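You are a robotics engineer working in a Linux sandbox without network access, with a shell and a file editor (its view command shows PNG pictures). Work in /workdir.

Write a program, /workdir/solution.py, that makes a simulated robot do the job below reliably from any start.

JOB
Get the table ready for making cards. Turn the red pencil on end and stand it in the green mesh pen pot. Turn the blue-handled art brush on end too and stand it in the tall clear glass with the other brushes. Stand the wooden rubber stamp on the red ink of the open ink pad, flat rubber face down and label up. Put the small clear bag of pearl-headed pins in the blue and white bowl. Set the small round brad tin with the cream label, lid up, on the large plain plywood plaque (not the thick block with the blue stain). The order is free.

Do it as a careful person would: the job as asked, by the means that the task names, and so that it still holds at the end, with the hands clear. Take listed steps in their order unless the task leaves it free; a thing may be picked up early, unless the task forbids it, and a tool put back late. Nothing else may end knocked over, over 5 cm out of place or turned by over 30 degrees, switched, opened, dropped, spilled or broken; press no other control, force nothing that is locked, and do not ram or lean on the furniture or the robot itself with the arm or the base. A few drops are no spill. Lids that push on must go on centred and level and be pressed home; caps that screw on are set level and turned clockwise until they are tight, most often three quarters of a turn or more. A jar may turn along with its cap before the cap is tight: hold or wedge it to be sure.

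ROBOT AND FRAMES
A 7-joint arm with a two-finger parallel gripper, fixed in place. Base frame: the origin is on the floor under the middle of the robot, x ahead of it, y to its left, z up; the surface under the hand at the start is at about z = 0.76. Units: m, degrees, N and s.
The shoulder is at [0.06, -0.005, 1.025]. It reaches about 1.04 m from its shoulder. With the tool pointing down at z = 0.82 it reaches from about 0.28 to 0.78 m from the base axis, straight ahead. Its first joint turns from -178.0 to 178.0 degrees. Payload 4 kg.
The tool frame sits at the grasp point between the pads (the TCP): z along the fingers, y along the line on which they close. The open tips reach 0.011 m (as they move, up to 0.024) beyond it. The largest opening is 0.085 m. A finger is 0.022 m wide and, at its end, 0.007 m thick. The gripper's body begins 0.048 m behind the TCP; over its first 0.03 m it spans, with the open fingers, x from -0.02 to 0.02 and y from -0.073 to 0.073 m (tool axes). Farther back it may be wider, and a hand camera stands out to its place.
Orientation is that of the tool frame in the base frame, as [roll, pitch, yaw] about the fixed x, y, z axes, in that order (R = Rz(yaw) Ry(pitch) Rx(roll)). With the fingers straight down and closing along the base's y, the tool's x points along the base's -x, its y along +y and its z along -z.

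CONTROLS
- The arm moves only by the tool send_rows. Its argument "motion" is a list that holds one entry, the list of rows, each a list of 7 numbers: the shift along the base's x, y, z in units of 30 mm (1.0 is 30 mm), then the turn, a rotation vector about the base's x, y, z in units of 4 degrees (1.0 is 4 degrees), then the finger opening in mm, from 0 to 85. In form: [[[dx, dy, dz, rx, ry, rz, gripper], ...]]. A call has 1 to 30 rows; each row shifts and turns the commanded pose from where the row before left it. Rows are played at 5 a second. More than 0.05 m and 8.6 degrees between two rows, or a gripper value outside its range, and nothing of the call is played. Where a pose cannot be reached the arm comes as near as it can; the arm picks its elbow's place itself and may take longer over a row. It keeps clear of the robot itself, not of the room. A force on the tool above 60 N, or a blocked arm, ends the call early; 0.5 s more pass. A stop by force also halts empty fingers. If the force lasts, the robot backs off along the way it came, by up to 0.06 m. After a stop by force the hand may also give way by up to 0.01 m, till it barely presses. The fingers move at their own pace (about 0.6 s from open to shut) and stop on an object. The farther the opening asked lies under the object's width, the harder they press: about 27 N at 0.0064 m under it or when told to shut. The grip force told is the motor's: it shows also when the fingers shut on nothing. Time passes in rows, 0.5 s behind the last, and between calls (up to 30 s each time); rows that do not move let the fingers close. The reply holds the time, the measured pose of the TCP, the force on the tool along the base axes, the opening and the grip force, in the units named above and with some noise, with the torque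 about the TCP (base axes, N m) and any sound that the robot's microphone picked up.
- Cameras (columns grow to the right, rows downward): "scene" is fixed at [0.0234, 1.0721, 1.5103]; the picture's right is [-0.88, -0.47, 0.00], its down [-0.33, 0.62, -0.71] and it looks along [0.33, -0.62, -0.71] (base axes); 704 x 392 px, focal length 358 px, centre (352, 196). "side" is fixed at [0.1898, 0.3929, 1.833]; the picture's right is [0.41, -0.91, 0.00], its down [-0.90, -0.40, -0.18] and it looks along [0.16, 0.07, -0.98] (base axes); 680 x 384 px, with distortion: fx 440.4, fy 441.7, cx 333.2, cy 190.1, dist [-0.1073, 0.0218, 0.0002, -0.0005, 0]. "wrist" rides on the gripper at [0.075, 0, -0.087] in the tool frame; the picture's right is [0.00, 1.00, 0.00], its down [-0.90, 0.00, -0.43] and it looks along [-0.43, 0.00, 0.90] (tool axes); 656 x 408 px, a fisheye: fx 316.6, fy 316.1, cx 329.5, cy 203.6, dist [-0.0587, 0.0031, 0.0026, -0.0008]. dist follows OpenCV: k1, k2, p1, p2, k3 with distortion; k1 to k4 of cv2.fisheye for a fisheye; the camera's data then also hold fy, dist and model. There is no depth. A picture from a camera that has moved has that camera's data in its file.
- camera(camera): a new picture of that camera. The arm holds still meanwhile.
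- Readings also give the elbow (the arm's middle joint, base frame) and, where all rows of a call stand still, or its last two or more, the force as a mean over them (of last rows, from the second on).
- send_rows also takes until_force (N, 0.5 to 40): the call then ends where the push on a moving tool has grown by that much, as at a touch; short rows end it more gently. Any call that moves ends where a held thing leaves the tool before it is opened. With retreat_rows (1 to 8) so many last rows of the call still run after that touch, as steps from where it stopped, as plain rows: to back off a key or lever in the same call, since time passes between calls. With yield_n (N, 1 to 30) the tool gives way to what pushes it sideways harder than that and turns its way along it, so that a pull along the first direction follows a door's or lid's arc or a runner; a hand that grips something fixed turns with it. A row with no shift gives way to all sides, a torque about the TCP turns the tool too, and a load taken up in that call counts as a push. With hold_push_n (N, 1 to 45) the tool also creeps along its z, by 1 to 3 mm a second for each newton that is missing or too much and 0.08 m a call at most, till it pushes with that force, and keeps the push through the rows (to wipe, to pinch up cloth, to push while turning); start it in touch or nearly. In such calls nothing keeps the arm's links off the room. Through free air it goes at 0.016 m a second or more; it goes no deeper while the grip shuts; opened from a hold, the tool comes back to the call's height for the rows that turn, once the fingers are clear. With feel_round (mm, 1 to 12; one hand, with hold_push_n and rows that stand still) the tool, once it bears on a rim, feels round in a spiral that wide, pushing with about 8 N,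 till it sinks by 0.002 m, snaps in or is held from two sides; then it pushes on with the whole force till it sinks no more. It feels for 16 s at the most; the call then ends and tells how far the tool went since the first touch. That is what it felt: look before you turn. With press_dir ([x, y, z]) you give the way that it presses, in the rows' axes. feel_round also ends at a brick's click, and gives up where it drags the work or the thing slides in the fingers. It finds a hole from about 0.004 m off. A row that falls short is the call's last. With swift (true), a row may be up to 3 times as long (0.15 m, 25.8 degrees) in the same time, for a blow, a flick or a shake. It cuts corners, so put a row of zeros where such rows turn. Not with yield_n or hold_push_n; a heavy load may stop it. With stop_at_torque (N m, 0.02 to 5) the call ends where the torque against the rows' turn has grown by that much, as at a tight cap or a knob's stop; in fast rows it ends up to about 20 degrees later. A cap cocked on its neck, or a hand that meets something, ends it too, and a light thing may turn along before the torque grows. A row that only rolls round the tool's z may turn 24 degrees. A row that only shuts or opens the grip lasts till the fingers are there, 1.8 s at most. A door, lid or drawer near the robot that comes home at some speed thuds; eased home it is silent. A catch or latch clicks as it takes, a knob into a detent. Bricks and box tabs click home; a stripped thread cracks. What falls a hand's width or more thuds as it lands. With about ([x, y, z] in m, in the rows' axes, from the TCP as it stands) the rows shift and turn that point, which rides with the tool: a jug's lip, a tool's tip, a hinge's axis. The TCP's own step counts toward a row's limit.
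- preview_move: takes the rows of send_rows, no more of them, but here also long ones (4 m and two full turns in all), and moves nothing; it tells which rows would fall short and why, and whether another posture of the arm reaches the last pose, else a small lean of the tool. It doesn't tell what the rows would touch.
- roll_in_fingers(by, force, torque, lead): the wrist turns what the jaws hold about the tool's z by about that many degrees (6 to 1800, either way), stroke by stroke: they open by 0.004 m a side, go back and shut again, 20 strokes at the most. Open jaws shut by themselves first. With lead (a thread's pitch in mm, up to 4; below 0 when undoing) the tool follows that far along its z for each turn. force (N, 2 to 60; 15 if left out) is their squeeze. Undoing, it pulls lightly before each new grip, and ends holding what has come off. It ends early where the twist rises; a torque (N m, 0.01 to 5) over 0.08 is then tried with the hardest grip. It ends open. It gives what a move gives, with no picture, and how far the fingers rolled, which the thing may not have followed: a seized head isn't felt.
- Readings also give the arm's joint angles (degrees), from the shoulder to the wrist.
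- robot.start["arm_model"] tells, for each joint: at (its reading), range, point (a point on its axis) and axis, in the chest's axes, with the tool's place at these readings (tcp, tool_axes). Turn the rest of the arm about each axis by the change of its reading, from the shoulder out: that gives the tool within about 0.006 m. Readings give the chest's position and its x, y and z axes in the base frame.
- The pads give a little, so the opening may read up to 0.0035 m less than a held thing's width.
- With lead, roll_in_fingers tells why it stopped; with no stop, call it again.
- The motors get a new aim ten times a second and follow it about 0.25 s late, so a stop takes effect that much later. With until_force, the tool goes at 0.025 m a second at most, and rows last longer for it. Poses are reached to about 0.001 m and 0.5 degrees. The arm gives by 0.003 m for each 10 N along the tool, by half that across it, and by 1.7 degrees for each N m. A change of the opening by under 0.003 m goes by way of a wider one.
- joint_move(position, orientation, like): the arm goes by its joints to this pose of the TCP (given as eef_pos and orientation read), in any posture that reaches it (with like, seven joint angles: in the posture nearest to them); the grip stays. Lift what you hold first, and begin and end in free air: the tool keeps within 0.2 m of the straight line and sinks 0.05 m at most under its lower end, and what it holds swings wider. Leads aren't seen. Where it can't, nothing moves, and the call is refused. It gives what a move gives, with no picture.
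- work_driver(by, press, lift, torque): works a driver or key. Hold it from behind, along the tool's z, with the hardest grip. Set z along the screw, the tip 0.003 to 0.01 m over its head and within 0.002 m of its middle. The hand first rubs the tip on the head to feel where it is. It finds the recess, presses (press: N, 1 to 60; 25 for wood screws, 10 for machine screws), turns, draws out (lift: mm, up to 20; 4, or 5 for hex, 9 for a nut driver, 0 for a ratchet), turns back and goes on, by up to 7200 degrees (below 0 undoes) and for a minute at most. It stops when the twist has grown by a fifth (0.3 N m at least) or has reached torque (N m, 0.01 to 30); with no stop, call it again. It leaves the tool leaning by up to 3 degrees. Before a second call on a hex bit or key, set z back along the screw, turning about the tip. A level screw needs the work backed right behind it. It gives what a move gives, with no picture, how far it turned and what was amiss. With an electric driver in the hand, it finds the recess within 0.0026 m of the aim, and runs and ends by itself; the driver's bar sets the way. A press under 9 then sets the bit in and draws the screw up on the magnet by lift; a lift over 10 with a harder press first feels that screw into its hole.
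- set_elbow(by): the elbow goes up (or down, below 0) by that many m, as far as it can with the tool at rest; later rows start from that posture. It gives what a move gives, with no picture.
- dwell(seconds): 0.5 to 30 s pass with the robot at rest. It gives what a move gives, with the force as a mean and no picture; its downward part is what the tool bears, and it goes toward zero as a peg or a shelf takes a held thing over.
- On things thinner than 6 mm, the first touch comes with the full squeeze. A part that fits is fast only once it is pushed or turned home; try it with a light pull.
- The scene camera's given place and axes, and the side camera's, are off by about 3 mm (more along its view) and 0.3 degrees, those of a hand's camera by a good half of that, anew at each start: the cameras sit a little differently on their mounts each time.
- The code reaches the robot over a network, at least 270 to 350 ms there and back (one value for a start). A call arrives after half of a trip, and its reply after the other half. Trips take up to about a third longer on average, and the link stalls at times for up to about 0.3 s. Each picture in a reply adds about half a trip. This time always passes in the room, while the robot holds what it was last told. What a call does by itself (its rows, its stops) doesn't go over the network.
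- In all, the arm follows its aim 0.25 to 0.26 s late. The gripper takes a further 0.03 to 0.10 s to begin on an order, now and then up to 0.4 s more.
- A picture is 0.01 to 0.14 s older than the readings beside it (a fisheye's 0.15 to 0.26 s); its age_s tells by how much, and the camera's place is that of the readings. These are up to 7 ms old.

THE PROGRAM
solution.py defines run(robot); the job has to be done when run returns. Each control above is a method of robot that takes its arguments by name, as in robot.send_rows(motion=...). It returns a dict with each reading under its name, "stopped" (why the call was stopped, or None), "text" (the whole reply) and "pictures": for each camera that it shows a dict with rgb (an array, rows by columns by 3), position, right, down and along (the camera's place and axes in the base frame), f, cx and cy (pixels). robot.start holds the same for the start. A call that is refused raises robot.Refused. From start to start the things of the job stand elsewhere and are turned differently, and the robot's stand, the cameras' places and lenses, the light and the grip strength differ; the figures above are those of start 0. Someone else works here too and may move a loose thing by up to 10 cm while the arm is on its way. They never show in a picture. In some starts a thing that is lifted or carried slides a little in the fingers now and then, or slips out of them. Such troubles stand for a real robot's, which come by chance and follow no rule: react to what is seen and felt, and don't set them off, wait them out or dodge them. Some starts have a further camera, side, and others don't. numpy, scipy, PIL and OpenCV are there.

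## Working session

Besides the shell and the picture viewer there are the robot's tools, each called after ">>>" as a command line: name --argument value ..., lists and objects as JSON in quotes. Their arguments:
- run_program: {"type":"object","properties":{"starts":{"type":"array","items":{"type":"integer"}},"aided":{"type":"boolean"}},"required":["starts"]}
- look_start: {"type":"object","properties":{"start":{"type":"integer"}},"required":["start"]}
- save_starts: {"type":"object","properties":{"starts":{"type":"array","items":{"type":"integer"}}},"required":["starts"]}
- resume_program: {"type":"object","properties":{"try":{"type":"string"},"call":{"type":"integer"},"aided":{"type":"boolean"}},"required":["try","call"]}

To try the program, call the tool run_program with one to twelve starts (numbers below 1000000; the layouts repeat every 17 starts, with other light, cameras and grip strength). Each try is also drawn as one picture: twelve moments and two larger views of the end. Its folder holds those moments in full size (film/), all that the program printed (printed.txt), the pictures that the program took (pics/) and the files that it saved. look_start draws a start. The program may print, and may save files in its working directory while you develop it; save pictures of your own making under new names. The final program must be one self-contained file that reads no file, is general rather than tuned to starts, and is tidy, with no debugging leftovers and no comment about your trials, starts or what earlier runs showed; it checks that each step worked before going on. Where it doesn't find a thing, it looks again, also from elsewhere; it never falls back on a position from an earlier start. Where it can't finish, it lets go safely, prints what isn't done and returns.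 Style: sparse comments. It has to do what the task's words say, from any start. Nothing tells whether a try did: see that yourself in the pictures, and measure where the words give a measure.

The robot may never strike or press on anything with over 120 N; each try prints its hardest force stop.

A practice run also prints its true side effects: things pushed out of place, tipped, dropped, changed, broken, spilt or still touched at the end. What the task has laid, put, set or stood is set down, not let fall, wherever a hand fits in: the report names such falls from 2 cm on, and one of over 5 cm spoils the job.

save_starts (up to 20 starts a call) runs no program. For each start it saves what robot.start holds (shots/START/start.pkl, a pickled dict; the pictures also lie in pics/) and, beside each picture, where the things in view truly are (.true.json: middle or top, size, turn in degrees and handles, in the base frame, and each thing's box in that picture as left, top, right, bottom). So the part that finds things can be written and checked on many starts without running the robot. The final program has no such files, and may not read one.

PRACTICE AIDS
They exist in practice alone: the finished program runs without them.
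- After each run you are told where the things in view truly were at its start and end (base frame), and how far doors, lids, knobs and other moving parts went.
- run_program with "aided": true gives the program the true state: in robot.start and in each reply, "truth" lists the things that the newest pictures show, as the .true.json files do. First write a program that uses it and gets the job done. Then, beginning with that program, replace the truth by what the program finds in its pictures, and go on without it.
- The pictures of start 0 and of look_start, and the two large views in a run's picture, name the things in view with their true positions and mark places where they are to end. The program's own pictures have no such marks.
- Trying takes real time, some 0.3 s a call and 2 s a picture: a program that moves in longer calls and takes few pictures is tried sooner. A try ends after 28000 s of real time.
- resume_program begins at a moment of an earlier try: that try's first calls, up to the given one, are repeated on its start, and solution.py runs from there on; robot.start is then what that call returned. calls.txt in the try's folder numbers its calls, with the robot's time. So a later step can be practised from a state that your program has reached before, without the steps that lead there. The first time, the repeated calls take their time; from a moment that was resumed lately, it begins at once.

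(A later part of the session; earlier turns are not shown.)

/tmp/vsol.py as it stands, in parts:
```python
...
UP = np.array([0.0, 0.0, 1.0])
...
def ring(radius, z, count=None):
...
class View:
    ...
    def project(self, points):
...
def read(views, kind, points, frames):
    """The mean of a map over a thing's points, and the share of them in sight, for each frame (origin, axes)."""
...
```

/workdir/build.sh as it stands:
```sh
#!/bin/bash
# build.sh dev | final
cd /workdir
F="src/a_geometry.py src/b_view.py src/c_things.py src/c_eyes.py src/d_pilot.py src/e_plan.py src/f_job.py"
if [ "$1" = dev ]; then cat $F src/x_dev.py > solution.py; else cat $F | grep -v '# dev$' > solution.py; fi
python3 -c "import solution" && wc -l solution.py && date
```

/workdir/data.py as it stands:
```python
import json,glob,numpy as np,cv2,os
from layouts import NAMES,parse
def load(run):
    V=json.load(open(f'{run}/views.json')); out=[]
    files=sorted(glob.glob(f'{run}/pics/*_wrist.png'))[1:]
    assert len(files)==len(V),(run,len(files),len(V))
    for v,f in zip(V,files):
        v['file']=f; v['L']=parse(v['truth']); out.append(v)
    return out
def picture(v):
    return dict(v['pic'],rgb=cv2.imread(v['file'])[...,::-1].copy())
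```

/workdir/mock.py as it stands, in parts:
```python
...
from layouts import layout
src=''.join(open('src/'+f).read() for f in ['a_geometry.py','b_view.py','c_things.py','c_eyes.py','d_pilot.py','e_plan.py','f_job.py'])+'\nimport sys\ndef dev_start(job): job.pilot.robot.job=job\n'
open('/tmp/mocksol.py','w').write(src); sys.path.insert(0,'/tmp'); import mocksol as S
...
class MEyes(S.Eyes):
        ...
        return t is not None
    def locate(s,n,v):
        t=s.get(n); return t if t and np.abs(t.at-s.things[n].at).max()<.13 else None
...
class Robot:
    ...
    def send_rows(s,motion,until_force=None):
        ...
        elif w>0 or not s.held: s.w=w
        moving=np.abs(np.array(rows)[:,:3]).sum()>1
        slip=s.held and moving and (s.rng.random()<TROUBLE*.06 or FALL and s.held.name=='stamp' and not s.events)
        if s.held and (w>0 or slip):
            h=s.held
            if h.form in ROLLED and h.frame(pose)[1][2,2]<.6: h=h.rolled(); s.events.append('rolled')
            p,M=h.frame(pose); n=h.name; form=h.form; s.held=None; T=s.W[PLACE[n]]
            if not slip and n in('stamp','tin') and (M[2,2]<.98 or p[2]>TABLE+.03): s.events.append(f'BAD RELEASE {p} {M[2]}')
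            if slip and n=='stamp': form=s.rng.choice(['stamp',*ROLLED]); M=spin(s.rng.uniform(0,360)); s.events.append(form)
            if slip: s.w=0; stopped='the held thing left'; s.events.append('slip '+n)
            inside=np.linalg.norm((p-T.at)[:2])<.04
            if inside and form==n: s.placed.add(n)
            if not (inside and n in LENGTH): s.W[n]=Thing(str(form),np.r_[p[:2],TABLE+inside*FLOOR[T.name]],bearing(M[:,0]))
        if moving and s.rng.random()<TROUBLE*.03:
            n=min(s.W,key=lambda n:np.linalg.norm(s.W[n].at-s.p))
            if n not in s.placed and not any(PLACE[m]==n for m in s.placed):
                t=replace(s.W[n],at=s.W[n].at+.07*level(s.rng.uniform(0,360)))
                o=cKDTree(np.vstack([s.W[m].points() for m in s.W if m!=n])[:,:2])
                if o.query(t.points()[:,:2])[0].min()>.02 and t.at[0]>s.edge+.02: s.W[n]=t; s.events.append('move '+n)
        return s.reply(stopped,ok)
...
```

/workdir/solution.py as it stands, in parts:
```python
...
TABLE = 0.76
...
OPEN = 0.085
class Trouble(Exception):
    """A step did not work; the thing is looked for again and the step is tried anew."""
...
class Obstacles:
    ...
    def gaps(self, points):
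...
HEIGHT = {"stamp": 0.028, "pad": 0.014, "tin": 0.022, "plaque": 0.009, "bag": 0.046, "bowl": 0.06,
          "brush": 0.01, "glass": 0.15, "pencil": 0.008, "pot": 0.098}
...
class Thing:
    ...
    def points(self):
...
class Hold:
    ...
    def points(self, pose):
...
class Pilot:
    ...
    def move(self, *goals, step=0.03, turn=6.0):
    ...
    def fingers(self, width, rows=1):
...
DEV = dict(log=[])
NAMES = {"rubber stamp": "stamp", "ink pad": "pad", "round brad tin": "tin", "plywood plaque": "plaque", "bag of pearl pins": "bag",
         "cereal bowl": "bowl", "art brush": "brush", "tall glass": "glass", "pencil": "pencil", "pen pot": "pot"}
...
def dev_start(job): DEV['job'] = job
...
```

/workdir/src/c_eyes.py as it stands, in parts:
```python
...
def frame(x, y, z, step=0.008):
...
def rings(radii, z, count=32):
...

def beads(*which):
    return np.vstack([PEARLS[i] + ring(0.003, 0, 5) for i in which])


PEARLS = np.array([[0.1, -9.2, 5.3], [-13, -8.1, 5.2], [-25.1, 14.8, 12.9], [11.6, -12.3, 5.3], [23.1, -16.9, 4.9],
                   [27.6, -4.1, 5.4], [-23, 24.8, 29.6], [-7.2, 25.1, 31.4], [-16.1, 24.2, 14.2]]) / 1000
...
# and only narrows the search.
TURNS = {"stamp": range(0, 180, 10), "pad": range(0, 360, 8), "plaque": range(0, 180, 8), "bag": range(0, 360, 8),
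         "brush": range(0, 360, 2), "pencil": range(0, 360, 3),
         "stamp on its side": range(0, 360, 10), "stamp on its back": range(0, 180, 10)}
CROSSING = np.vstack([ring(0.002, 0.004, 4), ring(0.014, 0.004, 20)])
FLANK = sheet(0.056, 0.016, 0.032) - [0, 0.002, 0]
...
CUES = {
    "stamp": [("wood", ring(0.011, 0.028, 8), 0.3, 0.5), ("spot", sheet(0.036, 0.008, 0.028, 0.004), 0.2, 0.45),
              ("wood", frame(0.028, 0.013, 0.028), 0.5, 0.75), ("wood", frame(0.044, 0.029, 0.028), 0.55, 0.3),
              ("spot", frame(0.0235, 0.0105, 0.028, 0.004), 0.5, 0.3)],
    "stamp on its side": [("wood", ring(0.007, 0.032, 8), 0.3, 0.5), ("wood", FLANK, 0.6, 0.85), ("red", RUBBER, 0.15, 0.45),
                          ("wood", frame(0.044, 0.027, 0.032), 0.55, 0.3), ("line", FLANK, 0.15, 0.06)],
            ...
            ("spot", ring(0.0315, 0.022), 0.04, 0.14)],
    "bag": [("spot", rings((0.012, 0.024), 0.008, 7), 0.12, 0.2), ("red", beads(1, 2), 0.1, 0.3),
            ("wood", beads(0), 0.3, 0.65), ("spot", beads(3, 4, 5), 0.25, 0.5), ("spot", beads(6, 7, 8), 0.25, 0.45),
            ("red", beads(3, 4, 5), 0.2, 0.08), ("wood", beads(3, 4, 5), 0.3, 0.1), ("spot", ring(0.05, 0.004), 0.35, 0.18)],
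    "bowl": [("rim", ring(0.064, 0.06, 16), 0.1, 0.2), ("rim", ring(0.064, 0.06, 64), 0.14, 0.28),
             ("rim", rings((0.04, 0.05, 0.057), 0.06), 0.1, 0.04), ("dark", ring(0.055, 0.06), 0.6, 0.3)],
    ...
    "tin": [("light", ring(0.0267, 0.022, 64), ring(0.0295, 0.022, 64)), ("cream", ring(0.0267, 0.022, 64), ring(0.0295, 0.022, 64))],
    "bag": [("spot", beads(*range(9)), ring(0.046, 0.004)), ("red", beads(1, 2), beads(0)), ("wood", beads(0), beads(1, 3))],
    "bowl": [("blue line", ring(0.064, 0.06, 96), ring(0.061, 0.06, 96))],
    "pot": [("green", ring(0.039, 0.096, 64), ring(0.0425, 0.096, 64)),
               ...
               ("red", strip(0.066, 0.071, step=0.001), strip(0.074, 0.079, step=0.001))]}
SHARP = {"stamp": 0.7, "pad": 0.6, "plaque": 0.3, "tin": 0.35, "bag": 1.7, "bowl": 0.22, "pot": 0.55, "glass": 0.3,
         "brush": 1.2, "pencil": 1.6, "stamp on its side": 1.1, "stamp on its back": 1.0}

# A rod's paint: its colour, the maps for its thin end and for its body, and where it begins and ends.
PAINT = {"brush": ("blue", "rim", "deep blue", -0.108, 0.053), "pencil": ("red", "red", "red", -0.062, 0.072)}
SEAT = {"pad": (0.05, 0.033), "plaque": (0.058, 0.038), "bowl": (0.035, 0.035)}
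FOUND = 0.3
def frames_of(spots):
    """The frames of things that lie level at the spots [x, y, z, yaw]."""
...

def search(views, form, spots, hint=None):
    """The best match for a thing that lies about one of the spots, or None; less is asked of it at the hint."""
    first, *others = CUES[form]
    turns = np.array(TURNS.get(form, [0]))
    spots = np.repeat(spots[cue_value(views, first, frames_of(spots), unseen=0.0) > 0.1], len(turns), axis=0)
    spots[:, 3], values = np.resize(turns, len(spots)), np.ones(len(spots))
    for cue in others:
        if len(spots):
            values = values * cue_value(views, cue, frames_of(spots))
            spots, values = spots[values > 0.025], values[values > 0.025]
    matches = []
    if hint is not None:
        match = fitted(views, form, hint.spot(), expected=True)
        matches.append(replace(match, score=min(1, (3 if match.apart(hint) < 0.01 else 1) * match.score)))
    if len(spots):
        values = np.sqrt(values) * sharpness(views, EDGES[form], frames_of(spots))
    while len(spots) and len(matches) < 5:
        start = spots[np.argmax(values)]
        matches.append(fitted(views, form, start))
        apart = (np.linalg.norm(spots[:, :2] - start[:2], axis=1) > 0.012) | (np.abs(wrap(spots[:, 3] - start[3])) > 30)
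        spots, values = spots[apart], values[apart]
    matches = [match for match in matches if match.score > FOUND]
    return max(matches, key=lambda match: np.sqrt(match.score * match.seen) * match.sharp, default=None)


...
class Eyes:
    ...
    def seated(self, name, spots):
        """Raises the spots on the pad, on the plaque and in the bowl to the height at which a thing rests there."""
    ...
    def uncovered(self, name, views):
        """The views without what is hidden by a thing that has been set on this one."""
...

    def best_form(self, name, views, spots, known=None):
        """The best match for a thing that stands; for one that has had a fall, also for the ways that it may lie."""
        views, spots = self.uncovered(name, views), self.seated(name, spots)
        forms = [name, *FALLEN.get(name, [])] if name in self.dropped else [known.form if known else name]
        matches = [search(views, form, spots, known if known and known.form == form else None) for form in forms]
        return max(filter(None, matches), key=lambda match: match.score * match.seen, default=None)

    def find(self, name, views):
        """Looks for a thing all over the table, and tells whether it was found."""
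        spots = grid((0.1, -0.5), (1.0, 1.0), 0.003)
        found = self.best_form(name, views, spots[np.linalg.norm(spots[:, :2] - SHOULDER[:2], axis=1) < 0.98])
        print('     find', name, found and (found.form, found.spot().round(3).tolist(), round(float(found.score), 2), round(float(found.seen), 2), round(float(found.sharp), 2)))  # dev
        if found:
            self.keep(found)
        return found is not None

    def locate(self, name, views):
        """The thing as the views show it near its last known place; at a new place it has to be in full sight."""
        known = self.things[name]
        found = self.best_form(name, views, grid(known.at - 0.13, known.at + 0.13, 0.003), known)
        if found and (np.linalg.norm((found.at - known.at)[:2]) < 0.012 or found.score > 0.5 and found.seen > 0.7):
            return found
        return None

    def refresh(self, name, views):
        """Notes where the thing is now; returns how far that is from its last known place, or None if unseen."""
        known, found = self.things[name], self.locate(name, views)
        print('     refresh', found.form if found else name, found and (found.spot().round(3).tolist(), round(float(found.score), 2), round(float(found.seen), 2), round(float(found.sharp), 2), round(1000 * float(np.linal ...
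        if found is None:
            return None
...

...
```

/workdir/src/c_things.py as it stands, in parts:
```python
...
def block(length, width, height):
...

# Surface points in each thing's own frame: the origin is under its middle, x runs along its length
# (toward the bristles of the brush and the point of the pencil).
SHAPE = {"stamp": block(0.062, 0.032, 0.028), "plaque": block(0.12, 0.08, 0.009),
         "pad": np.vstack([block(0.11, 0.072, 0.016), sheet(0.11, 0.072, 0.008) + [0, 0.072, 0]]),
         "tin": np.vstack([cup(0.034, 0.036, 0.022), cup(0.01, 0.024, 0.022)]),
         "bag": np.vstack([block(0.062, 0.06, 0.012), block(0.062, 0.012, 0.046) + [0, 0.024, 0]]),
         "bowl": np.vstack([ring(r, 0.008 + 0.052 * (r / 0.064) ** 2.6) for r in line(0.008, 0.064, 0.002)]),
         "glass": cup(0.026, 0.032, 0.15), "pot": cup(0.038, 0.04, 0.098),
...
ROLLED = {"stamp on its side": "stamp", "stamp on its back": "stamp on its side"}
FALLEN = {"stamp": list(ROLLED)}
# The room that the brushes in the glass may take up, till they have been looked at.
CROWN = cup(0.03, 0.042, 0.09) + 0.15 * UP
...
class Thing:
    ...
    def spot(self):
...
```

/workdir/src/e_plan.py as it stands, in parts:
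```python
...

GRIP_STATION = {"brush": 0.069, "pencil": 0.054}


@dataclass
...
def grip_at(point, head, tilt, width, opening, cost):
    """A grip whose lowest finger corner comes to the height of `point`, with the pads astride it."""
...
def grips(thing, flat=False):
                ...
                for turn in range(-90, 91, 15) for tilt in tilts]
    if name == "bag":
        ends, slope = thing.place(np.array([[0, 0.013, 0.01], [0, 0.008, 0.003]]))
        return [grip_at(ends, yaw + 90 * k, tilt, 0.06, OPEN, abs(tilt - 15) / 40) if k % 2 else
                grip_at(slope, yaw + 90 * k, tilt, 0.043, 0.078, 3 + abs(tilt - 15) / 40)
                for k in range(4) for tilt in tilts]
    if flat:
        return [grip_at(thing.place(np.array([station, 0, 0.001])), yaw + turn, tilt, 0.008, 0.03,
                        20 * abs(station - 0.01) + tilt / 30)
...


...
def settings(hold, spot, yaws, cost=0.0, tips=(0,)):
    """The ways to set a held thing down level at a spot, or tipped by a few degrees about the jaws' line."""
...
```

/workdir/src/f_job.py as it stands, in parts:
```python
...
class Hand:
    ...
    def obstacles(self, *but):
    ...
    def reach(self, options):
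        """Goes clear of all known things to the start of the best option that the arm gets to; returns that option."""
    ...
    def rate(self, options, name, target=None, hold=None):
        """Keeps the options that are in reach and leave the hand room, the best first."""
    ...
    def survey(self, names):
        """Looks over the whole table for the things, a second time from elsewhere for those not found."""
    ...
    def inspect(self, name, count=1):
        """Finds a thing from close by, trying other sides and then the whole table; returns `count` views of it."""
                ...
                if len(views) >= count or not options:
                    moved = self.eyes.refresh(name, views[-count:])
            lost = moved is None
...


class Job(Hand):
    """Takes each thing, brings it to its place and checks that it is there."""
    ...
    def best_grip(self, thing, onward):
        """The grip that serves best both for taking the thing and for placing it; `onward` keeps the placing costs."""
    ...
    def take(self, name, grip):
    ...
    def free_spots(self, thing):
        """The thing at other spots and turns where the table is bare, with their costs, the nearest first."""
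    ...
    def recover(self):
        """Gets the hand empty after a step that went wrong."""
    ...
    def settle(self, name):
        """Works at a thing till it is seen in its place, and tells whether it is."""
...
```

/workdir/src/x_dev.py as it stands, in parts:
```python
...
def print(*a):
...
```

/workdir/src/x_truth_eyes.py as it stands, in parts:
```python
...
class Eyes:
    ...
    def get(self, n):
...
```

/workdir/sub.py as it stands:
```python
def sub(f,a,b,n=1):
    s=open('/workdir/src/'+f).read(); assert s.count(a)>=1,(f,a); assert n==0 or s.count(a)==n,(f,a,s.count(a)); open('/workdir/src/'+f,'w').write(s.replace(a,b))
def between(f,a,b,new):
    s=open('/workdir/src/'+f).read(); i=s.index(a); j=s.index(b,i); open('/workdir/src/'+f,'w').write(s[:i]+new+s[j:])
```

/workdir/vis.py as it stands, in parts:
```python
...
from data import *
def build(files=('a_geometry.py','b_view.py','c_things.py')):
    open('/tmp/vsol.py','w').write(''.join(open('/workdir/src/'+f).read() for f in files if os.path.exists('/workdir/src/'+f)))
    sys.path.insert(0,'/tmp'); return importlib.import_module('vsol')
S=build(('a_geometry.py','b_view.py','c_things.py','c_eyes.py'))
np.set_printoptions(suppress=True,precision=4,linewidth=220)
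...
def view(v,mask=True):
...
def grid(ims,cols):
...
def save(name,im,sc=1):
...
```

>>> run_program --starts '[36,39,45]' --aided true

```text
start 36: the program ran to its end; ended at 245 s after 139 calls; force stops 0; side effects: pin bag was dropped, not set down; bag of pearl pins was let fall 9 cm into its place; picture: runs/016_start36/film.png
truly, at the start (base frame, m): pencil middle [0.294, 0.394, 0.764], turned -28.0 degrees; pen pot middle [0.448, 0.391, 0.809], turned -117.0 degrees; art brush middle [0.303, 0.161, 0.765], turned -80.0 degrees; tall glass middle [0.537, 0.112, 0.835], turned 9.0 degrees; rubber stamp middle [0.441, 0.209, 0.774], turned 2.0 degrees; ink pad top [0.613, 0.294, 0.774], turned -135.0 degrees; bag of pearl pins middle [0.463, 0.573, 0.783], turned -80.0 degrees; cereal bowl middle [0.381, 0.771, 0.79], turned 63.0 degrees; round brad tin middle [0.606, 0.472, 0.769], turned -138.0 degrees; plywood plaque middle [0.369, 0.538, 0.764], turned -94.0 degrees
truly, at the end (base frame, m): pencil middle [0.294, 0.394, 0.764], turned -28.0 degrees; pen pot middle [0.448, 0.391, 0.809], turned -117.0 degrees; art brush middle [0.303, 0.161, 0.765], turned -80.0 degrees; tall glass middle [0.537, 0.112, 0.835], turned 9.0 degrees; rubber stamp middle [0.612, 0.296, 0.788], turned 45.0 degrees; ink pad top [0.614, 0.294, 0.774], turned -135.0 degrees; bag of pearl pins middle [0.499, 0.644, 0.789], turned -11.0 degrees; cereal bowl middle [0.381, 0.771, 0.79], turned 63.0 degrees; round brad tin middle [0.606, 0.472, 0.769], turned -138.0 degrees; plywood plaque middle [0.369, 0.538, 0.764], turned -94.0 degrees; art brush middle [0.548, 0.13, 0.886], turned 58.0 degrees; art brush middle [0.521, 0.124, 0.884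], turned 103.0 degrees; art brush middle [0.556, 0.121, 0.886], turned 27.0 degrees; yarn pompom middle [0.804, 0.472, 0.917], turned -91.0 degrees; ink pad middle [0.639, 0.269, 0.768], turned -135.0 degrees; brad tin lid middle [0.606, 0.472, 0.777], turned -138.0 degrees
truly, parts that move: charm organiser right clip turns from 0 (shut) to 100 (open) degrees: -0 at the start, -0 to -0 on the way, -0 at the end; right chest handle turns from -50 (shut) to 78 (open) degrees: 70 at the start, 70 to 70 on the way, 70 at the end; right chest buckle turns from 170 (shut) to 0 (open) degrees: 22 at the start, 22 to 22 on the way, 22 at the end
[8] pretend: the fingers met something beside the stamp
[10] stamp lies stamp [  0.456   0.267   0.76  185.931] [{'centre': [0.455, 0.267, 0.774], 'tilt': 0, 'yaw': 6.0}]
[18] settled True [{'centre': [0.612, 0.296, 0.788], 'tilt': 0, 'yaw': 45.0}]
[23] bag 0.1 0 [0.463 0.633 0.86 ] [{'centre': [0.499, 0.644, 0.789], 'tilt': 87, 'yaw': -11.0}]
[38] bag: not found: bag
[38] settled None [{'centre': [0.499, 0.644, 0.789], 'tilt': 87, 'yaw': -11.0}]

start 39: the program ran to its end; ended at 496 s after 287 calls; force stops 0; side effects: pin bag was dropped, not set down; bag of pearl pins was let fall 18 cm into its place; picture: runs/016_start39/film.png
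truly, at the start (base frame, m): pencil middle [0.241, 0.18, 0.764], turned 57.0 degrees; pen pot middle [0.443, 0.402, 0.809], turned 40.0 degrees; art brush middle [0.354, 0.451, 0.765], turned 98.0 degrees; tall glass middle [0.607, 0.176, 0.835], turned -158.0 degrees; rubber stamp middle [0.498, 0.211, 0.774], turned -78.0 degrees; ink pad top [0.632, 0.314, 0.774], turned -82.0 degrees; bag of pearl pins middle [0.491, 0.559, 0.783], turned -78.0 degrees; cereal bowl middle [0.248, 0.882, 0.79], turned -175.0 degrees; round brad tin middle [0.606, 0.522, 0.769], turned -138.0 degrees; plywood plaque middle [0.271, 0.705, 0.764], turned 124.0 degrees; art brush middle [0.591, 0.163, 0.886], turned -140.0 degrees; art brush middle [0.6, 0.155, 0.886], turned -109.0 degrees; art brush middle [0.625, 0.167, 0.884], turned -64.0 degrees; cream mount board middle [0.5, 0.05, 0.761], turned -81.0 degrees; grey mount board middle [0.595, 0.05, 0.761], turned -97.0 degrees; plywood tag middle [0.5, -0.21, 0.762], turned -109.0 degrees
truly, at the end (base frame, m): pencil middle [0.241, 0.18, 0.764], turned 57.0 degrees; pen pot middle [0.443, 0.402, 0.809], turned 40.0 degrees; art brush middle [0.354, 0.451, 0.765], turned 98.0 degrees; tall glass middle [0.607, 0.176, 0.835], turned -158.0 degrees; rubber stamp middle [0.632, 0.315, 0.788], turned -81.0 degrees; ink pad top [0.632, 0.314, 0.774], turned -82.0 degrees; bag of pearl pins middle [0.474, 0.632, 0.762], turned -67.0 degrees; cereal bowl middle [0.248, 0.882, 0.79], turned -175.0 degrees; round brad tin middle [0.606, 0.522, 0.769], turned -138.0 degrees; plywood plaque middle [0.271, 0.705, 0.764], turned 124.0 degrees; art brush middle [0.591, 0.163, 0.886], turned -140.0 degrees; art brush middle [0.6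, 0.155, 0.886], turned -109.0 degrees; art brush middle [0.625, 0.167, 0.884], turned -64.0 degrees; ink pad middle [0.668, 0.319, 0.768], turned -82.0 degrees; yarn pompom middle [0.804, 0.522, 0.917], turned -91.0 degrees; brad tin lid middle [0.606, 0.522, 0.777], turned -138.0 degrees
truly, parts that move: right chest handle turns from -50 (shut) to 78 (open) degrees: 70 at the start, 70 to 70 on the way, 70 at the end; right lid strap turns from 0 (shut) to -100 (open) degrees: 88 at the start, 88 to 88 on the way, 88 at the end
[14] stamp lies stamp on its side [   0.436    0.152    0.76  -316.968] [{'centre': [0.437, 0.151, 0.776], 'tilt': 90, 'yaw': 43.0}]
[20] stamp lies stamp on its back [   0.435    0.152    0.76  -137.536] [{'centre': [0.436, 0.152, 0.774], 'tilt': 180, 'yaw': 43.0}]
[33] settled True [{'centre': [0.632, 0.315, 0.788], 'tilt': 0, 'yaw': -81.0}]
[38] bag 0.1 0 [0.492 0.618 0.86 ] [{'centre': [0.509, 0.6, 0.783], 'tilt': 0, 'yaw': -57.0}]
[44] bag 0.15 15 [0.517 0.605 0.909] [{'centre': [0.503, 0.597, 0.783], 'tilt': 0, 'yaw': 15.0}]
[50] bag 0.2 -15 [0.502 0.591 0.964] [{'centre': [0.52, 0.615, 0.783], 'tilt': 0, 'yaw': 21.0}]
[55] bag 0.15 30 [0.47  0.632 0.908] [{'centre': [0.474, 0.632, 0.762], 'tilt': 145, 'yaw': -67.0}]
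[70] bag: not found: bag
[70] settled None [{'centre': [0.474, 0.632, 0.762], 'tilt': 145, 'yaw': -67.0}]

start 45: the program ran to its end; ended at 483 s after 272 calls; force stops 0; side effects: pin bag was dropped, not set down; bag of pearl pins was let fall 20 cm into its place; picture: runs/016_start45/film.png
truly, at the start (base frame, m): pencil middle [0.293, 0.147, 0.764], turned -3.0 degrees; pen pot middle [0.52, 0.41, 0.809], turned -90.0 degrees; art brush middle [0.349, 0.281, 0.765], turned -80.0 degrees; tall glass middle [0.605, 0.18, 0.835], turned 64.0 degrees; rubber stamp middle [0.493, 0.264, 0.774], turned 38.0 degrees; ink pad top [0.713, 0.334, 0.774], turned 88.0 degrees; bag of pearl pins middle [0.48, 0.505, 0.783], turned 108.0 degrees; cereal bowl middle [0.332, 0.766, 0.79], turned 73.0 degrees; round brad tin middle [0.656, 0.522, 0.769], turned -138.0 degrees; plywood plaque middle [0.306, 0.524, 0.764], turned -122.0 degrees; art brush middle [0.596, 0.2, 0.886], turned 113.0 degrees; art brush middle [0.586, 0.174, 0.884], turned 158.0 degrees; art brush middle [0.608, 0.201, 0.886], turned 82.0 degrees
truly, at the end (base frame, m): pencil middle [0.293, 0.147, 0.764], turned -3.0 degrees; pen pot middle [0.52, 0.41, 0.809], turned -90.0 degrees; art brush middle [0.349, 0.281, 0.765], turned -80.0 degrees; tall glass middle [0.605, 0.18, 0.835], turned 64.0 degrees; rubber stamp middle [0.715, 0.334, 0.788], turned 88.0 degrees; ink pad top [0.713, 0.334, 0.774], turned 88.0 degrees; bag of pearl pins middle [0.487, 0.592, 0.762], turned 156.0 degrees; cereal bowl middle [0.332, 0.766, 0.79], turned 73.0 degrees; round brad tin middle [0.656, 0.522, 0.769], turned -138.0 degrees; plywood plaque middle [0.306, 0.524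, 0.764], turned -122.0 degrees; art brush middle [0.596, 0.2, 0.886], turned 113.0 degrees; art brush middle [0.608, 0.201, 0.886], turned 82.0 degrees; art brush middle [0.586, 0.174, 0.884], turned 158.0 degrees; ink pad middle [0.677, 0.335, 0.768], turned 88.0 degrees; brad tin lid middle [0.656, 0.522, 0.777], turned -138.0 degrees; yarn pompom middle [0.854, 0.522, 0.917], turned -91.0 degrees
truly, parts that move: charm organiser right clip turns from 0 (shut) to 100 (open) degrees: -0 at the start, -0 to -0 on the way, -0 at the end; right chest handle turns from -50 (shut) to 78 (open) degrees: 70 at the start, 70 to 70 on the way, 70 at the end
[14] stamp lies stamp on its side [   0.433    0.203    0.76  -111.516] [{'centre': [0.432, 0.203, 0.776], 'tilt': 90, 'yaw': 68.0}]
[20] pretend: the fingers missed the stamp
[22] stamp lies stamp on its side [   0.486    0.135    0.76  -141.853] [{'centre': [0.487, 0.136, 0.776], 'tilt': 90, 'yaw': 38.0}]
[34] settled True [{'centre': [0.715, 0.334, 0.788], 'tilt': 0, 'yaw': 88.0}]
[39] bag 0.1 0 [0.48  0.566 0.86 ] [{'centre': [0.488, 0.569, 0.783], 'tilt': 0, 'yaw': 105.0}]
[45] bag 0.15 15 [0.496 0.575 0.915] [{'centre': [0.523, 0.543, 0.783], 'tilt': 0, 'yaw': 144.0}]
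[50] DBG 5 [ 0.4537  0.5336  0.9905 55.461  -7.4    -0.1   ] [ 0.4536  0.5331  0.9706 55.6    -5.     -0.3   ] time_s: 400.9
eef_pos: [0.4536, 0.5331, 0.9706]
orientation: [179.7, 5.0, 55.6]
ft_force: [0.0, -0.2, 0.4]
moment: [0.01, 0.02, -0.02]
grip_width: 0.0598
grasp_force: 30.8
joint angles: [54.1, 68.3, 16.3, 2.9, -15.5, 113.9, 2.6]
elbow: [0.2939, 0.3145, 1.1785]
out of reach, approached as far as the arm can: row 5 (row 5: joint 4 at its end (1 is at the shoulder); short by 0.019 m and 2.0 degrees)
joints allow a turn about the tool's z of: [180.0, -170.0]
chest position: [0.0, -0.0, 1.0247]
chest axes: [[1.0, 0.0, 0.0], [0.0, 1.0, 0.0], [0.0, 0.0, 1.0]]
[51] bag 0.2 -15 [0.458 0.539 0.938] [{'centre': [0.487, 0.592, 0.762], 'tilt': 145, 'yaw': 156.0}]
[66] bag: not found: bag
[66] settled None [{'centre': [0.487, 0.592, 0.762], 'tilt': 145, 'yaw': 156.0}]
```

```bash
cd /workdir && export OMP_NUM_THREADS=1 OPENBLAS_NUM_THREADS=1; cat t34.py | head -30; cat > t37.py <<'E'
from vis import *
ims=[]
for run,idx in (('016_start36',(19,23,24,25)),('016_start39',(50,55,56,57)),('016_start45',(45,51,52,53))):
    V=load('runs/'+run)
    for i in idx:
        v=V[i]; t=[t for t in v['truth'] if t['name']=='bag of pearl pins'][0]; w=view(v)
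        if i==idx[1]: print(t)
        c=w.project(np.array(t['centre'])[None])[0].astype(int); im=np.pad(picture(v)['rgb'],((100,100),(100,100),(0,0)))[c[1]+30:c[1]+170,c[0]+30:c[0]+170]
        ims.append(cv2.resize(im,None,fx=2.5,fy=2.5,interpolation=cv2.INTER_CUBIC)/255)
save('bags.png',grid(ims,4))
E
python3 t37.py
```

```text
from vis import *
V=load('runs/014_start265'); ims=[]
def ortho(w,im,c,yaw,z,r=.05,n=200):
    u=np.linspace(-r,r,n); x,y=np.meshgrid(u,-u); P=np.stack([x,y,0*x],-1)@S.spin(yaw).T+[c[0],c[1],z]
    return cv2.remap(im.astype(np.float32),w.project(P),None,cv2.INTER_LINEAR)
for i in (14,15,16,18,19):
    v=V[i]; w=view(v)
    ims+=[ortho(w,m,(.545,.261),-141,.792) for m in (picture(v)['rgb']/255.,w.maps['wood'],w.maps['red'],w.maps['spot'])]
g=grid([ims[4*i+k] for k in range(4) for i in range(5)],5)
for k in range(0,g.shape[0],20): g[k,::4]=(0,1,0)
save('a.png',g,1)
{'name': 'bag of pearl pins', 'centre': [0.499, 0.644, 0.789], 'size': [0.062, 0.06, 0.046], 'yaw': -11.0, 'tilt': 87, 'foot_top_z': [0.757, 0.82]}
{'name': 'bag of pearl pins', 'centre': [0.474, 0.632, 0.762], 'size': [0.062, 0.06, 0.046], 'yaw': -67.0, 'tilt': 145, 'foot_top_z': [0.726, 0.798]}
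{'name': 'bag of pearl pins', 'centre': [0.487, 0.592, 0.762], 'size': [0.062, 0.06, 0.046], 'yaw': 156.0, 'tilt': 145, 'foot_top_z': [0.726, 0.798]}
```

View /workdir/v/bags.png

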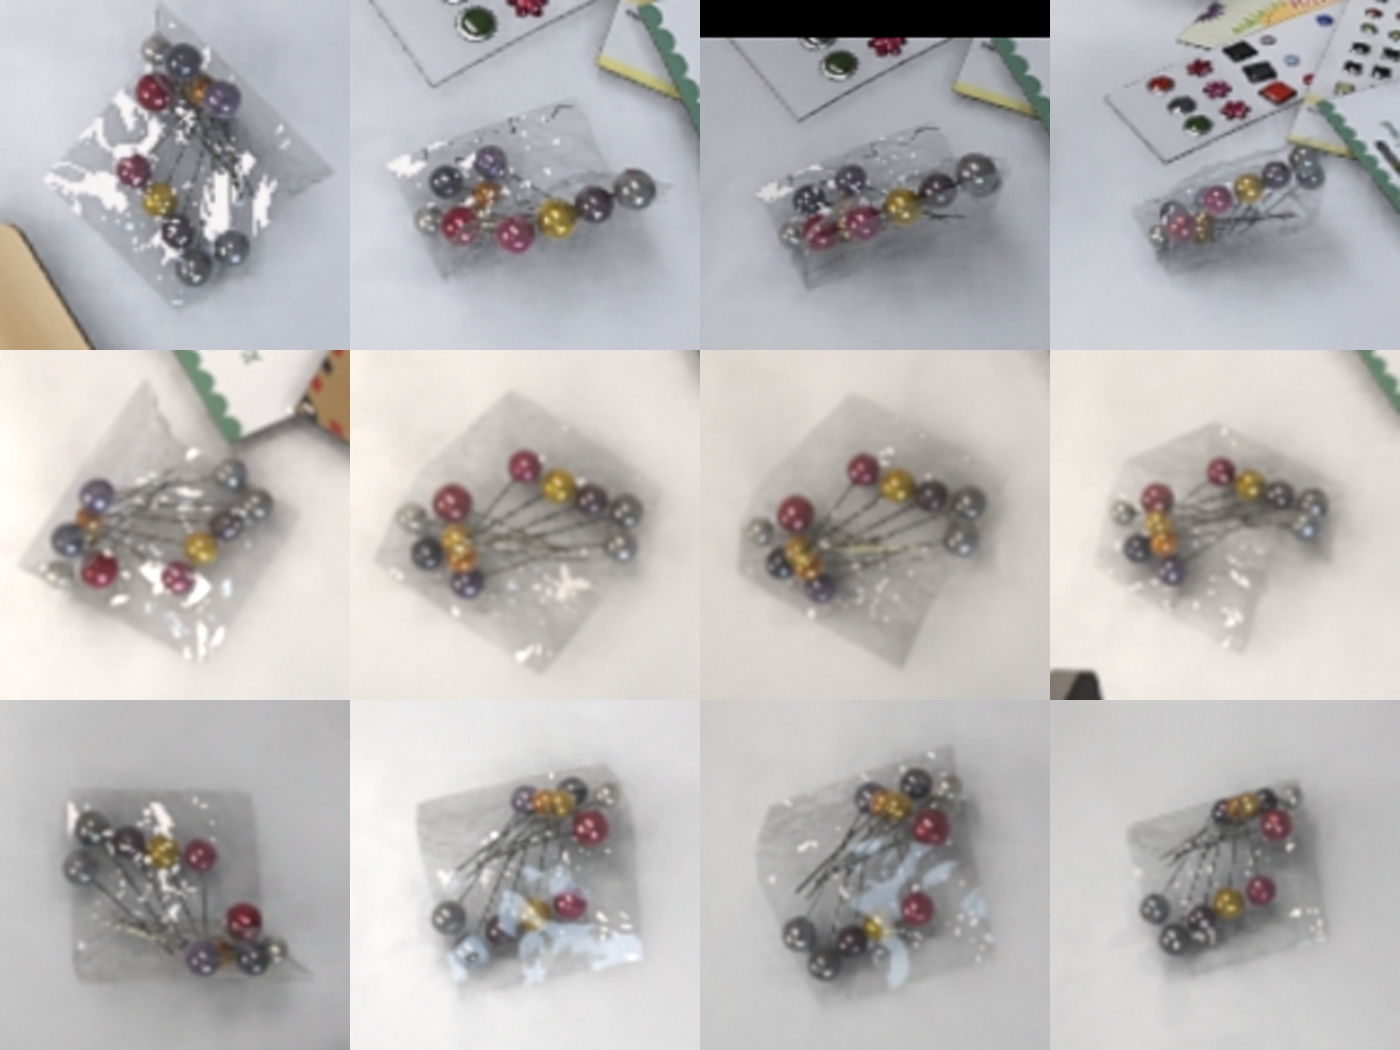

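```bash
cd /workdir && export OMP_NUM_THREADS=1 OPENBLAS_NUM_THREADS=1; python3 - <<'E'
from sub import *
f='c_things.py'
sub(f,'''         "bag": np.vstack([block(0.062, 0.06, 0.012), block(0.062, 0.012, 0.046) + [0, 0.024, 0]]),
''','''         **{form: tumbled(BAG, form) for form in BAG_LIES},
''')
sub(f,'''# Surface points in each''','''def tumbled(points, form):
    turn, height = BAG_LIES[form]
    return Rotation.from_euler("x", turn, degrees=True).apply(points - 0.023 * UP) + height * UP


BAG = np.vstack([block(0.062, 0.06, 0.012), block(0.062, 0.012, 0.046) + [0, 0.024, 0]])
# The ways that the bag can lie: its turn about its x, and the height of its middle.
BAG_LIES = {"bag": (0, 0.023), "bag on its back": (-87, 0.029), "bag on its face": (145, 0.002)}
# Surface points in each''')
sub(f,'''FALLEN = {"stamp": list(ROLLED)}
''','')
f='c_eyes.py'
sub(f,'''def beads(*which):
    return np.vstack([PEARLS[i] + ring(0.003, 0, 5) for i in which])
''','''def beads(form, *which):
    return np.vstack([tumbled(PEARLS[i], form) + ring(0.003, 0, 5) for i in which])


def bag_cues(form):
    reds, gold, greys, blues = (beads(form, *which) for which in ((1, 2), (0,), (3, 4, 5), (6, 7, 8)))
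    return [("spot", rings((0.012, 0.024), 0.008, 7), 0.12, 0.2), ("red", reds, 0.1, 0.3), ("wood", gold, 0.3, 0.65),
            ("spot", greys, 0.25, 0.5), ("spot", blues, 0.25, 0.45), ("red", greys, 0.2, 0.08), ("wood", greys, 0.3, 0.1),
            ("spot", ring(0.05, 0.004), 0.35, 0.18)]


def bag_edges(form):
    return [("spot", beads(form, *range(9)), ring(0.046, 0.004)), ("red", beads(form, 1, 2), beads(form, 0)),
            ("wood", beads(form, 0), beads(form, 1, 3))]
''')
between(f,'''    "bag": [("spot", rings((0.012, 0.024)''','''    "bowl": [("rim"''','''    **{form: bag_cues(form) for form in BAG_LIES},
''')
between(f,'''    "bag": [("spot", beads(*range(9))''','''    "bowl": [("blue line"''','''    **{form: bag_edges(form) for form in BAG_LIES},
''')
between(f,'TURNS = {','CROSSING','''TURNS = {"stamp": range(0, 180, 10), "stamp on its side": range(0, 360, 10), "stamp on its back": range(0, 180, 10),
         "pad": range(0, 360, 8), "plaque": range(0, 180, 8), "brush": range(0, 360, 2), "pencil": range(0, 360, 3),
         **dict.fromkeys(BAG_LIES, range(0, 360, 8))}
''')
between(f,'SHARP = {',"\n# A rod's paint",'''SHARP = {"stamp": 0.7, "stamp on its side": 1.1, "stamp on its back": 1.0, "pad": 0.6, "plaque": 0.3, "tin": 0.35,
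         "bowl": 0.22, "pot": 0.55, "glass": 0.3, "brush": 1.2, "pencil": 1.6, **dict.fromkeys(BAG_LIES, 1.7)}
''')
sub(f,'''        forms = [name, *FALLEN.get(name, [])] if name in self.dropped else [known.form if known else name]
''','''        forms = [form for form in SHAPE if form.startswith(name)] if name in self.dropped else [known.form if known else name]
''')
E
cat > t38.py <<'E'
from vis import *
def cues(w,name,spot):
    fr=S.frames_of(spot[None]); return [round(float(S.read(w,c[0],c[1],fr)[0][0]),2) for c in S.CUES[name]]
for run,idx in (('016_start36',(19,23,24,25,26,range(27,33),range(33,39))),('016_start39',(50,55,56,57,58,range(59,65),range(65,71))),('016_start45',(45,51,52,53,54,range(55,61),range(61,67)))):
    V=load('runs/'+run)
    for ix in idx:
        ix=[ix] if isinstance(ix,int) else list(ix)
        t=[t for i in ix for t in V[i]['truth'] if t['name']=='bag of pearl pins'][0]; W=[view(V[i]) for i in ix]; c=np.array(t['centre'])
        true={0:'bag',87:'bag on its back',145:'bag on its face'}[t['tilt']]
        print(run,ix[0],len(ix),true,c,t['yaw'],cues(W,true,np.r_[c[:2],.76,t['yaw']]))
        sp=S.grid(c-.13,c+.13,.003) if len(ix)==1 else S.grid((.1,-.5),(1,1),.003)
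        for form in S.BAG_LIES:
            f=S.search(W,form,sp.copy())
            if f: print('      ',form,f.spot(),round(float(f.score),2),round(float(f.seen),2),round(float(f.sharp),2),cues(W,form,f.spot()))
E
python3 t38.py
```

```text
016_start36 19 1 bag [0.463 0.573 0.783] -80.0 [0.51, 0.83, 0.99, 0.7, 0.86, 0.0, 0.0, 0.04]
       bag [  0.465    0.5735   0.76   283.9845] 1.0 1.0 2.69 [0.48, 0.88, 1.0, 0.81, 0.84, 0.0, 0.0, 0.02]
       bag on its back [  0.4732   0.5708   0.76   276.522 ] 1.0 1.0 2.0 [0.39, 0.36, 1.0, 0.66, 0.64, 0.0, 0.0, 0.0]
016_start36 23 1 bag on its back [0.499 0.644 0.789] -11.0 [0.44, 0.49, 0.88, 0.56, 0.71, 0.0, 0.0, 0.0]
       bag [ 0.5043  0.6382  0.76   15.2031] 0.8 1.0 2.22 [0.37, 0.66, 1.0, 0.45, 0.57, 0.02, 0.0, 0.01]
       bag on its back [  0.5025   0.6466   0.76   345.3043] 1.0 1.0 2.64 [0.36, 0.91, 1.0, 0.71, 0.81, 0.02, 0.0, 0.02]
016_start36 24 1 bag on its back [0.499 0.644 0.789] -11.0 [0.29, 0.41, 0.89, 0.5, 0.61, 0.01, 0.0, 0.01]
       bag on its back [  0.5026   0.6478   0.76   347.0433] 1.0 1.0 2.52 [0.38, 0.81, 1.0, 0.79, 0.75, 0.01, 0.0, 0.04]
016_start36 25 1 bag on its back [0.499 0.644 0.789] -11.0 [0.22, 0.4, 0.85, 0.76, 0.27, 0.0, 0.0, 0.06]
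       bag [ 0.515   0.6636  0.76   -3.4532] 0.39 1.0 1.66 [0.17, 0.37, 0.98, 0.6, 0.33, 0.0, 0.0, 0.11]
       bag on its back [  0.5033   0.647    0.76   349.6518] 0.64 1.0 2.16 [0.33, 0.67, 0.99, 0.81, 0.38, 0.0, 0.0, 0.07]
016_start36 26 1 bag on its back [0.499 0.644 0.789] -11.0 [0.4, 0.42, 0.81, 0.63, 0.71, 0.0, 0.0, 0.05]
       bag on its back [  0.5013   0.6483   0.76   349.5364] 1.0 1.0 2.37 [0.34, 0.8, 1.0, 0.7, 0.73, 0.0, 0.0, 0.07]
016_start36 27 6 bag on its back [0.499 0.644 0.789] -11.0 [0.42, 0.31, 0.64, 0.57, 0.69, 0.0, 0.01, 0.01]
       bag on its back [  0.5027   0.6472   0.76   347.3331] 1.0 1.0 2.48 [0.43, 0.74, 0.99, 0.75, 0.82, 0.0, 0.0, 0.02]
016_start36 33 6 bag on its back [0.499 0.644 0.789] -11.0 [0.4, 0.23, 0.65, 0.52, 0.61, 0.0, 0.02, 0.02]
       bag on its back [  0.5035   0.6471   0.76   344.7246] 1.0 1.0 2.21 [0.41, 0.58, 0.96, 0.67, 0.76, 0.0, 0.0, 0.02]
016_start39 50 1 bag [0.52  0.615 0.783] 21.0 [0.38, 0.8, 1.0, 0.51, 0.69, 0.01, 0.0, 0.04]
       bag [ 0.5208  0.617   0.76   24.3984] 1.0 1.0 2.41 [0.33, 0.8, 1.0, 0.58, 0.7, 0.0, 0.0, 0.04]
       bag on its back [ 0.5148  0.6215  0.76   18.7829] 0.62 1.0 1.72 [0.3, 0.3, 1.0, 0.41, 0.5, 0.0, 0.0, 0.04]
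016_start39 55 1 bag on its face [0.474 0.632 0.762] -67.0 [0.29, 0.72, 1.0, 0.56, 0.73, 0.01, 0.0, 0.0]
       bag on its face [  0.4735   0.6306   0.76   292.9511] 0.81 1.0 2.56 [0.3, 0.95, 1.0, 0.45, 0.68, 0.01, 0.0, 0.0]
016_start39 56 1 bag on its face [0.474 0.632 0.762] -67.0 [0.31, 0.8, 1.0, 0.6, 0.73, 0.0, 0.0, 0.0]
       bag on its face [  0.4734   0.631    0.76   293.4202] 1.0 1.0 2.61 [0.32, 0.96, 1.0, 0.58, 0.65, 0.01, 0.0, 0.0]
016_start39 57 1 bag on its face [0.474 0.632 0.762] -67.0 [0.28, 0.55, 0.99, 0.45, 0.55, 0.0, 0.0, 0.0]
       bag on its face [  0.473    0.6299   0.76   292.4821] 0.67 1.0 2.25 [0.29, 0.77, 0.98, 0.42, 0.5, 0.0, 0.0, 0.0]
016_start39 58 1 bag on its face [0.474 0.632 0.762] -67.0 [0.39, 0.55, 0.96, 0.5, 0.66, 0.0, 0.0, 0.0]
       bag on its face [  0.4727   0.6306   0.76   293.8892] 1.0 1.0 2.45 [0.28, 0.85, 1.0, 0.58, 0.64, 0.0, 0.0, 0.0]
016_start39 59 6 bag on its face [0.474 0.632 0.762] -67.0 [0.35, 0.44, 0.91, 0.61, 0.64, 0.0, 0.0, 0.0]
       bag on its face [  0.4731   0.6307   0.76   293.772 ] 1.0 1.0 2.06 [0.31, 0.52, 0.94, 0.62, 0.59, 0.0, 0.0, 0.0]
016_start39 65 6 bag on its face [0.474 0.632 0.762] -67.0 [0.35, 0.44, 0.9, 0.62, 0.66, 0.0, 0.0, 0.0]
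       bag on its face [  0.4732   0.6302   0.76   293.8632] 1.0 1.0 2.13 [0.34, 0.54, 0.95, 0.64, 0.65, 0.0, 0.0, 0.0]
016_start45 45 1 bag [0.523 0.543 0.783] 144.0 [0.44, 0.78, 1.0, 0.64, 0.61, 0.01, 0.0, 0.0]
       bag [  0.5223   0.5443   0.76   145.0625] 1.0 1.0 2.66 [0.35, 0.94, 1.0, 0.73, 0.67, 0.01, 0.0, 0.0]
016_start45 51 1 bag on its face [0.487 0.592 0.762] 156.0 [0.22, 0.71, 0.44, 0.53, 0.39, 0.0, 0.0, 0.0]
       bag on its face [  0.4867   0.5937   0.76   158.215 ] 0.83 1.0 1.89 [0.19, 0.77, 0.61, 0.48, 0.46, 0.0, 0.0, 0.0]
016_start45 52 1 bag on its face [0.487 0.592 0.762] 156.0 [0.25, 0.78, 0.21, 0.6, 0.58, 0.01, 0.0, 0.0]
       bag on its face [  0.4842   0.5947   0.76   154.1108] 0.75 1.0 2.18 [0.21, 0.85, 0.78, 0.44, 0.6, 0.01, 0.0, 0.0]
016_start45 53 1 bag on its face [0.487 0.592 0.762] 156.0 [0.36, 0.69, 1.0, 0.73, 0.7, 0.0, 0.0, 0.0]
       bag on its face [  0.4857   0.5955   0.76   155.8697] 1.0 1.0 2.53 [0.28, 0.91, 1.0, 0.68, 0.57, 0.0, 0.0, 0.0]
016_start45 54 1 bag on its face [0.487 0.592 0.762] 156.0 [0.37, 0.65, 1.0, 0.46, 0.39, 0.0, 0.0, 0.0]
       bag on its face [  0.4856   0.594    0.76   156.9511] 0.67 1.0 2.48 [0.38, 0.94, 1.0, 0.43, 0.44, 0.0, 0.0, 0.0]
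016_start45 55 6 bag on its face [0.487 0.592 0.762] 156.0 [0.38, 0.42, 0.68, 0.66, 0.7, 0.0, 0.01, 0.0]
       bag on its face [  0.4848   0.5947   0.76   157.0684] 1.0 1.0 2.25 [0.33, 0.68, 0.92, 0.61, 0.66, 0.0, 0.0, 0.0]
016_start45 61 6 bag on its face [0.487 0.592 0.762] 156.0 [0.41, 0.4, 0.74, 0.68, 0.73, 0.0, 0.01, 0.01]
       bag on its face [  0.4852   0.595    0.76   156.4821] 1.0 1.0 2.25 [0.39, 0.6, 0.98, 0.63, 0.7, 0.0, 0.0, 0.01]
```

```bash
cd /workdir && export OMP_NUM_THREADS=1 OPENBLAS_NUM_THREADS=1; python3 - <<'E'
from sub import *
f='c_eyes.py'
sub(f,'''def search(views, form, spots, hint=None):''','''def merit(match):
    return np.sqrt(match.score * match.seen) * match.sharp / SHARP[match.form]


def search(views, form, spots, hint=None):''')
sub(f,'''    matches = [match for match in matches if match.score > FOUND]
    return max(matches, key=lambda match: np.sqrt(match.score * match.seen) * match.sharp, default=None)
''','''    return max((match for match in matches if match.score > FOUND), key=merit, default=None)
''')
between(f,'    def best_form(','    def find(','''    def best_match(self, name, views, spots, known=None, anew=True):
        """The best match for a thing; one that has had a fall is also looked for in the other ways that it may lie."""
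        views, spots = self.uncovered(name, views), self.seated(name, spots)
        forms = [known.form if known else name]
        if anew and name in self.dropped:
            forms = [form for form in SHAPE if form.startswith(name)]
        matches = [search(views, form, spots, known if known and known.form == form else None) for form in forms]
        return max(filter(None, matches), key=merit, default=None)

''')
sub(f,'self.best_form(name, views, spots[','self.best_match(name, views, spots[')
sub(f,'def locate(self, name, views):','def locate(self, name, views, anew=False):')
sub(f,'self.best_form(name, views, grid(known.at - 0.13, known.at + 0.13, 0.003), known)','self.best_match(name, views, grid(known.at - 0.13, known.at + 0.13, 0.003), known, anew)')
sub(f,'def refresh(self, name, views):','def refresh(self, name, views, anew=False):')
sub(f,'self.things[name], self.locate(name, views)','self.things[name], self.locate(name, views, anew)')
sub('f_job.py','self.eyes.refresh(name, views[-count:])','self.eyes.refresh(name, views[-count:], anew=True)')
f='e_plan.py'
between(f,'    if name == "bag":\n','    if flat:\n','''    if name == "bag":
        ends, slope = thing.place(np.array([BAG_GRIP[thing.form], (0, 0.008, 0.003)]))
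        return [grip_at(ends, yaw + 90 * k, tilt, 0.06, OPEN, abs(tilt - 15) / 40) if k % 2 else
                grip_at(slope, yaw + 90 * k, tilt, 0.043, 0.078, 3 + abs(tilt - 15) / 40)
                for k in range(4) for tilt in tilts if k % 2 or thing.form == name]
''')
sub(f,'''GRIP_STATION = {"brush": 0.069, "pencil": 0.054}
''','''GRIP_STATION = {"brush": 0.069, "pencil": 0.054}
BAG_GRIP = {"bag": (0, 0.013, 0.01), "bag on its back": (0, -0.012, 0.022), "bag on its face": (0, -0.009, 0.006)}
''')
s=open('mock.py').read()
s=s.replace("def locate(s,n,v):","def locate(s,n,v,anew=False):")
s=s.replace("            if slip and n=='stamp':","            if slip and n=='bag': form=s.rng.choice(list(BAG_LIES)); s.events.append(str(form))\n            if slip and n=='stamp':").replace("s.events.append(form)","s.events.append(str(form))").replace("if inside and form==n:","if inside and form not in ROLLED:")
open('mock.py','w').write(s)
E
cat > src/x_fallen_probe.py <<'E'


def run(robot):
    job = Job(robot); dev_start(job); pilot = job.pilot
    job.survey(list(HEIGHT))
    variant = int(round(job.things['tin'].at[0] * 20) + round(job.things['tin'].at[1] * 20)) % 2
    def truth(name):
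        return [{k: t[k] for k in ('centre', 'tilt', 'yaw') if k in t} for t in DEV['log'][-1]['truth'] if NAMES.get(t['name']) == name]
    def drop(name, height, tilt):
        job.inspect(name); thing = job.things[name]
        grip = job.best_grip(thing, {})
        if grip is None: raise Trouble('no grip')
        job.take(name, grip)
        others = job.obstacles(name)
        spots = sorted(job.free_spots(thing), key=lambda s: s[0] - 60 * min(.07, others.gaps(s[1].points()).min()))[:60]
        ways = job.rate([w for c, m in spots for w in settings(job.hold, m.at, [m.yaw], c)], name, hold=job.hold)
        way = job.reach(ways)
        pose = way.poses[-1].copy(); pose[2] += height; pose[4] += tilt
        with suppress(FellShort): pilot.move(pose)
        place = job.hold.frame(pilot.pose)[0]
        pilot.fingers(OPEN); job.hold = None; thing.at = np.r_[place[:2], TABLE]; job.eyes.dropped.add(name)
        job.inspect(name)
        print(name, height, tilt, place.round(3), truth(name), job.things[name].form, job.things[name].spot().round(3))
    for name, list_ in (('bag', ((.12, 25), (.15, -25), (.1, 35), (.15, 30))), ('tin', ((.1, 0), (.18, 10)))):
        for height, tilt in list_:
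            try:
                drop(name, height, tilt)
                if job.things[name].form != name: break
            except Trouble as e:
                print(name, e, truth(name)); job.recover()
                if 'not found' in str(e): break
        if name == 'bag' and truth(name): print('settled', job.settle(name), truth(name))
E
./build.sh dev && cat src/x_fallen_probe.py >> solution.py && python3 -c "import solution"
```

```text
1729 solution.py
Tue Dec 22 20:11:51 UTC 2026
```

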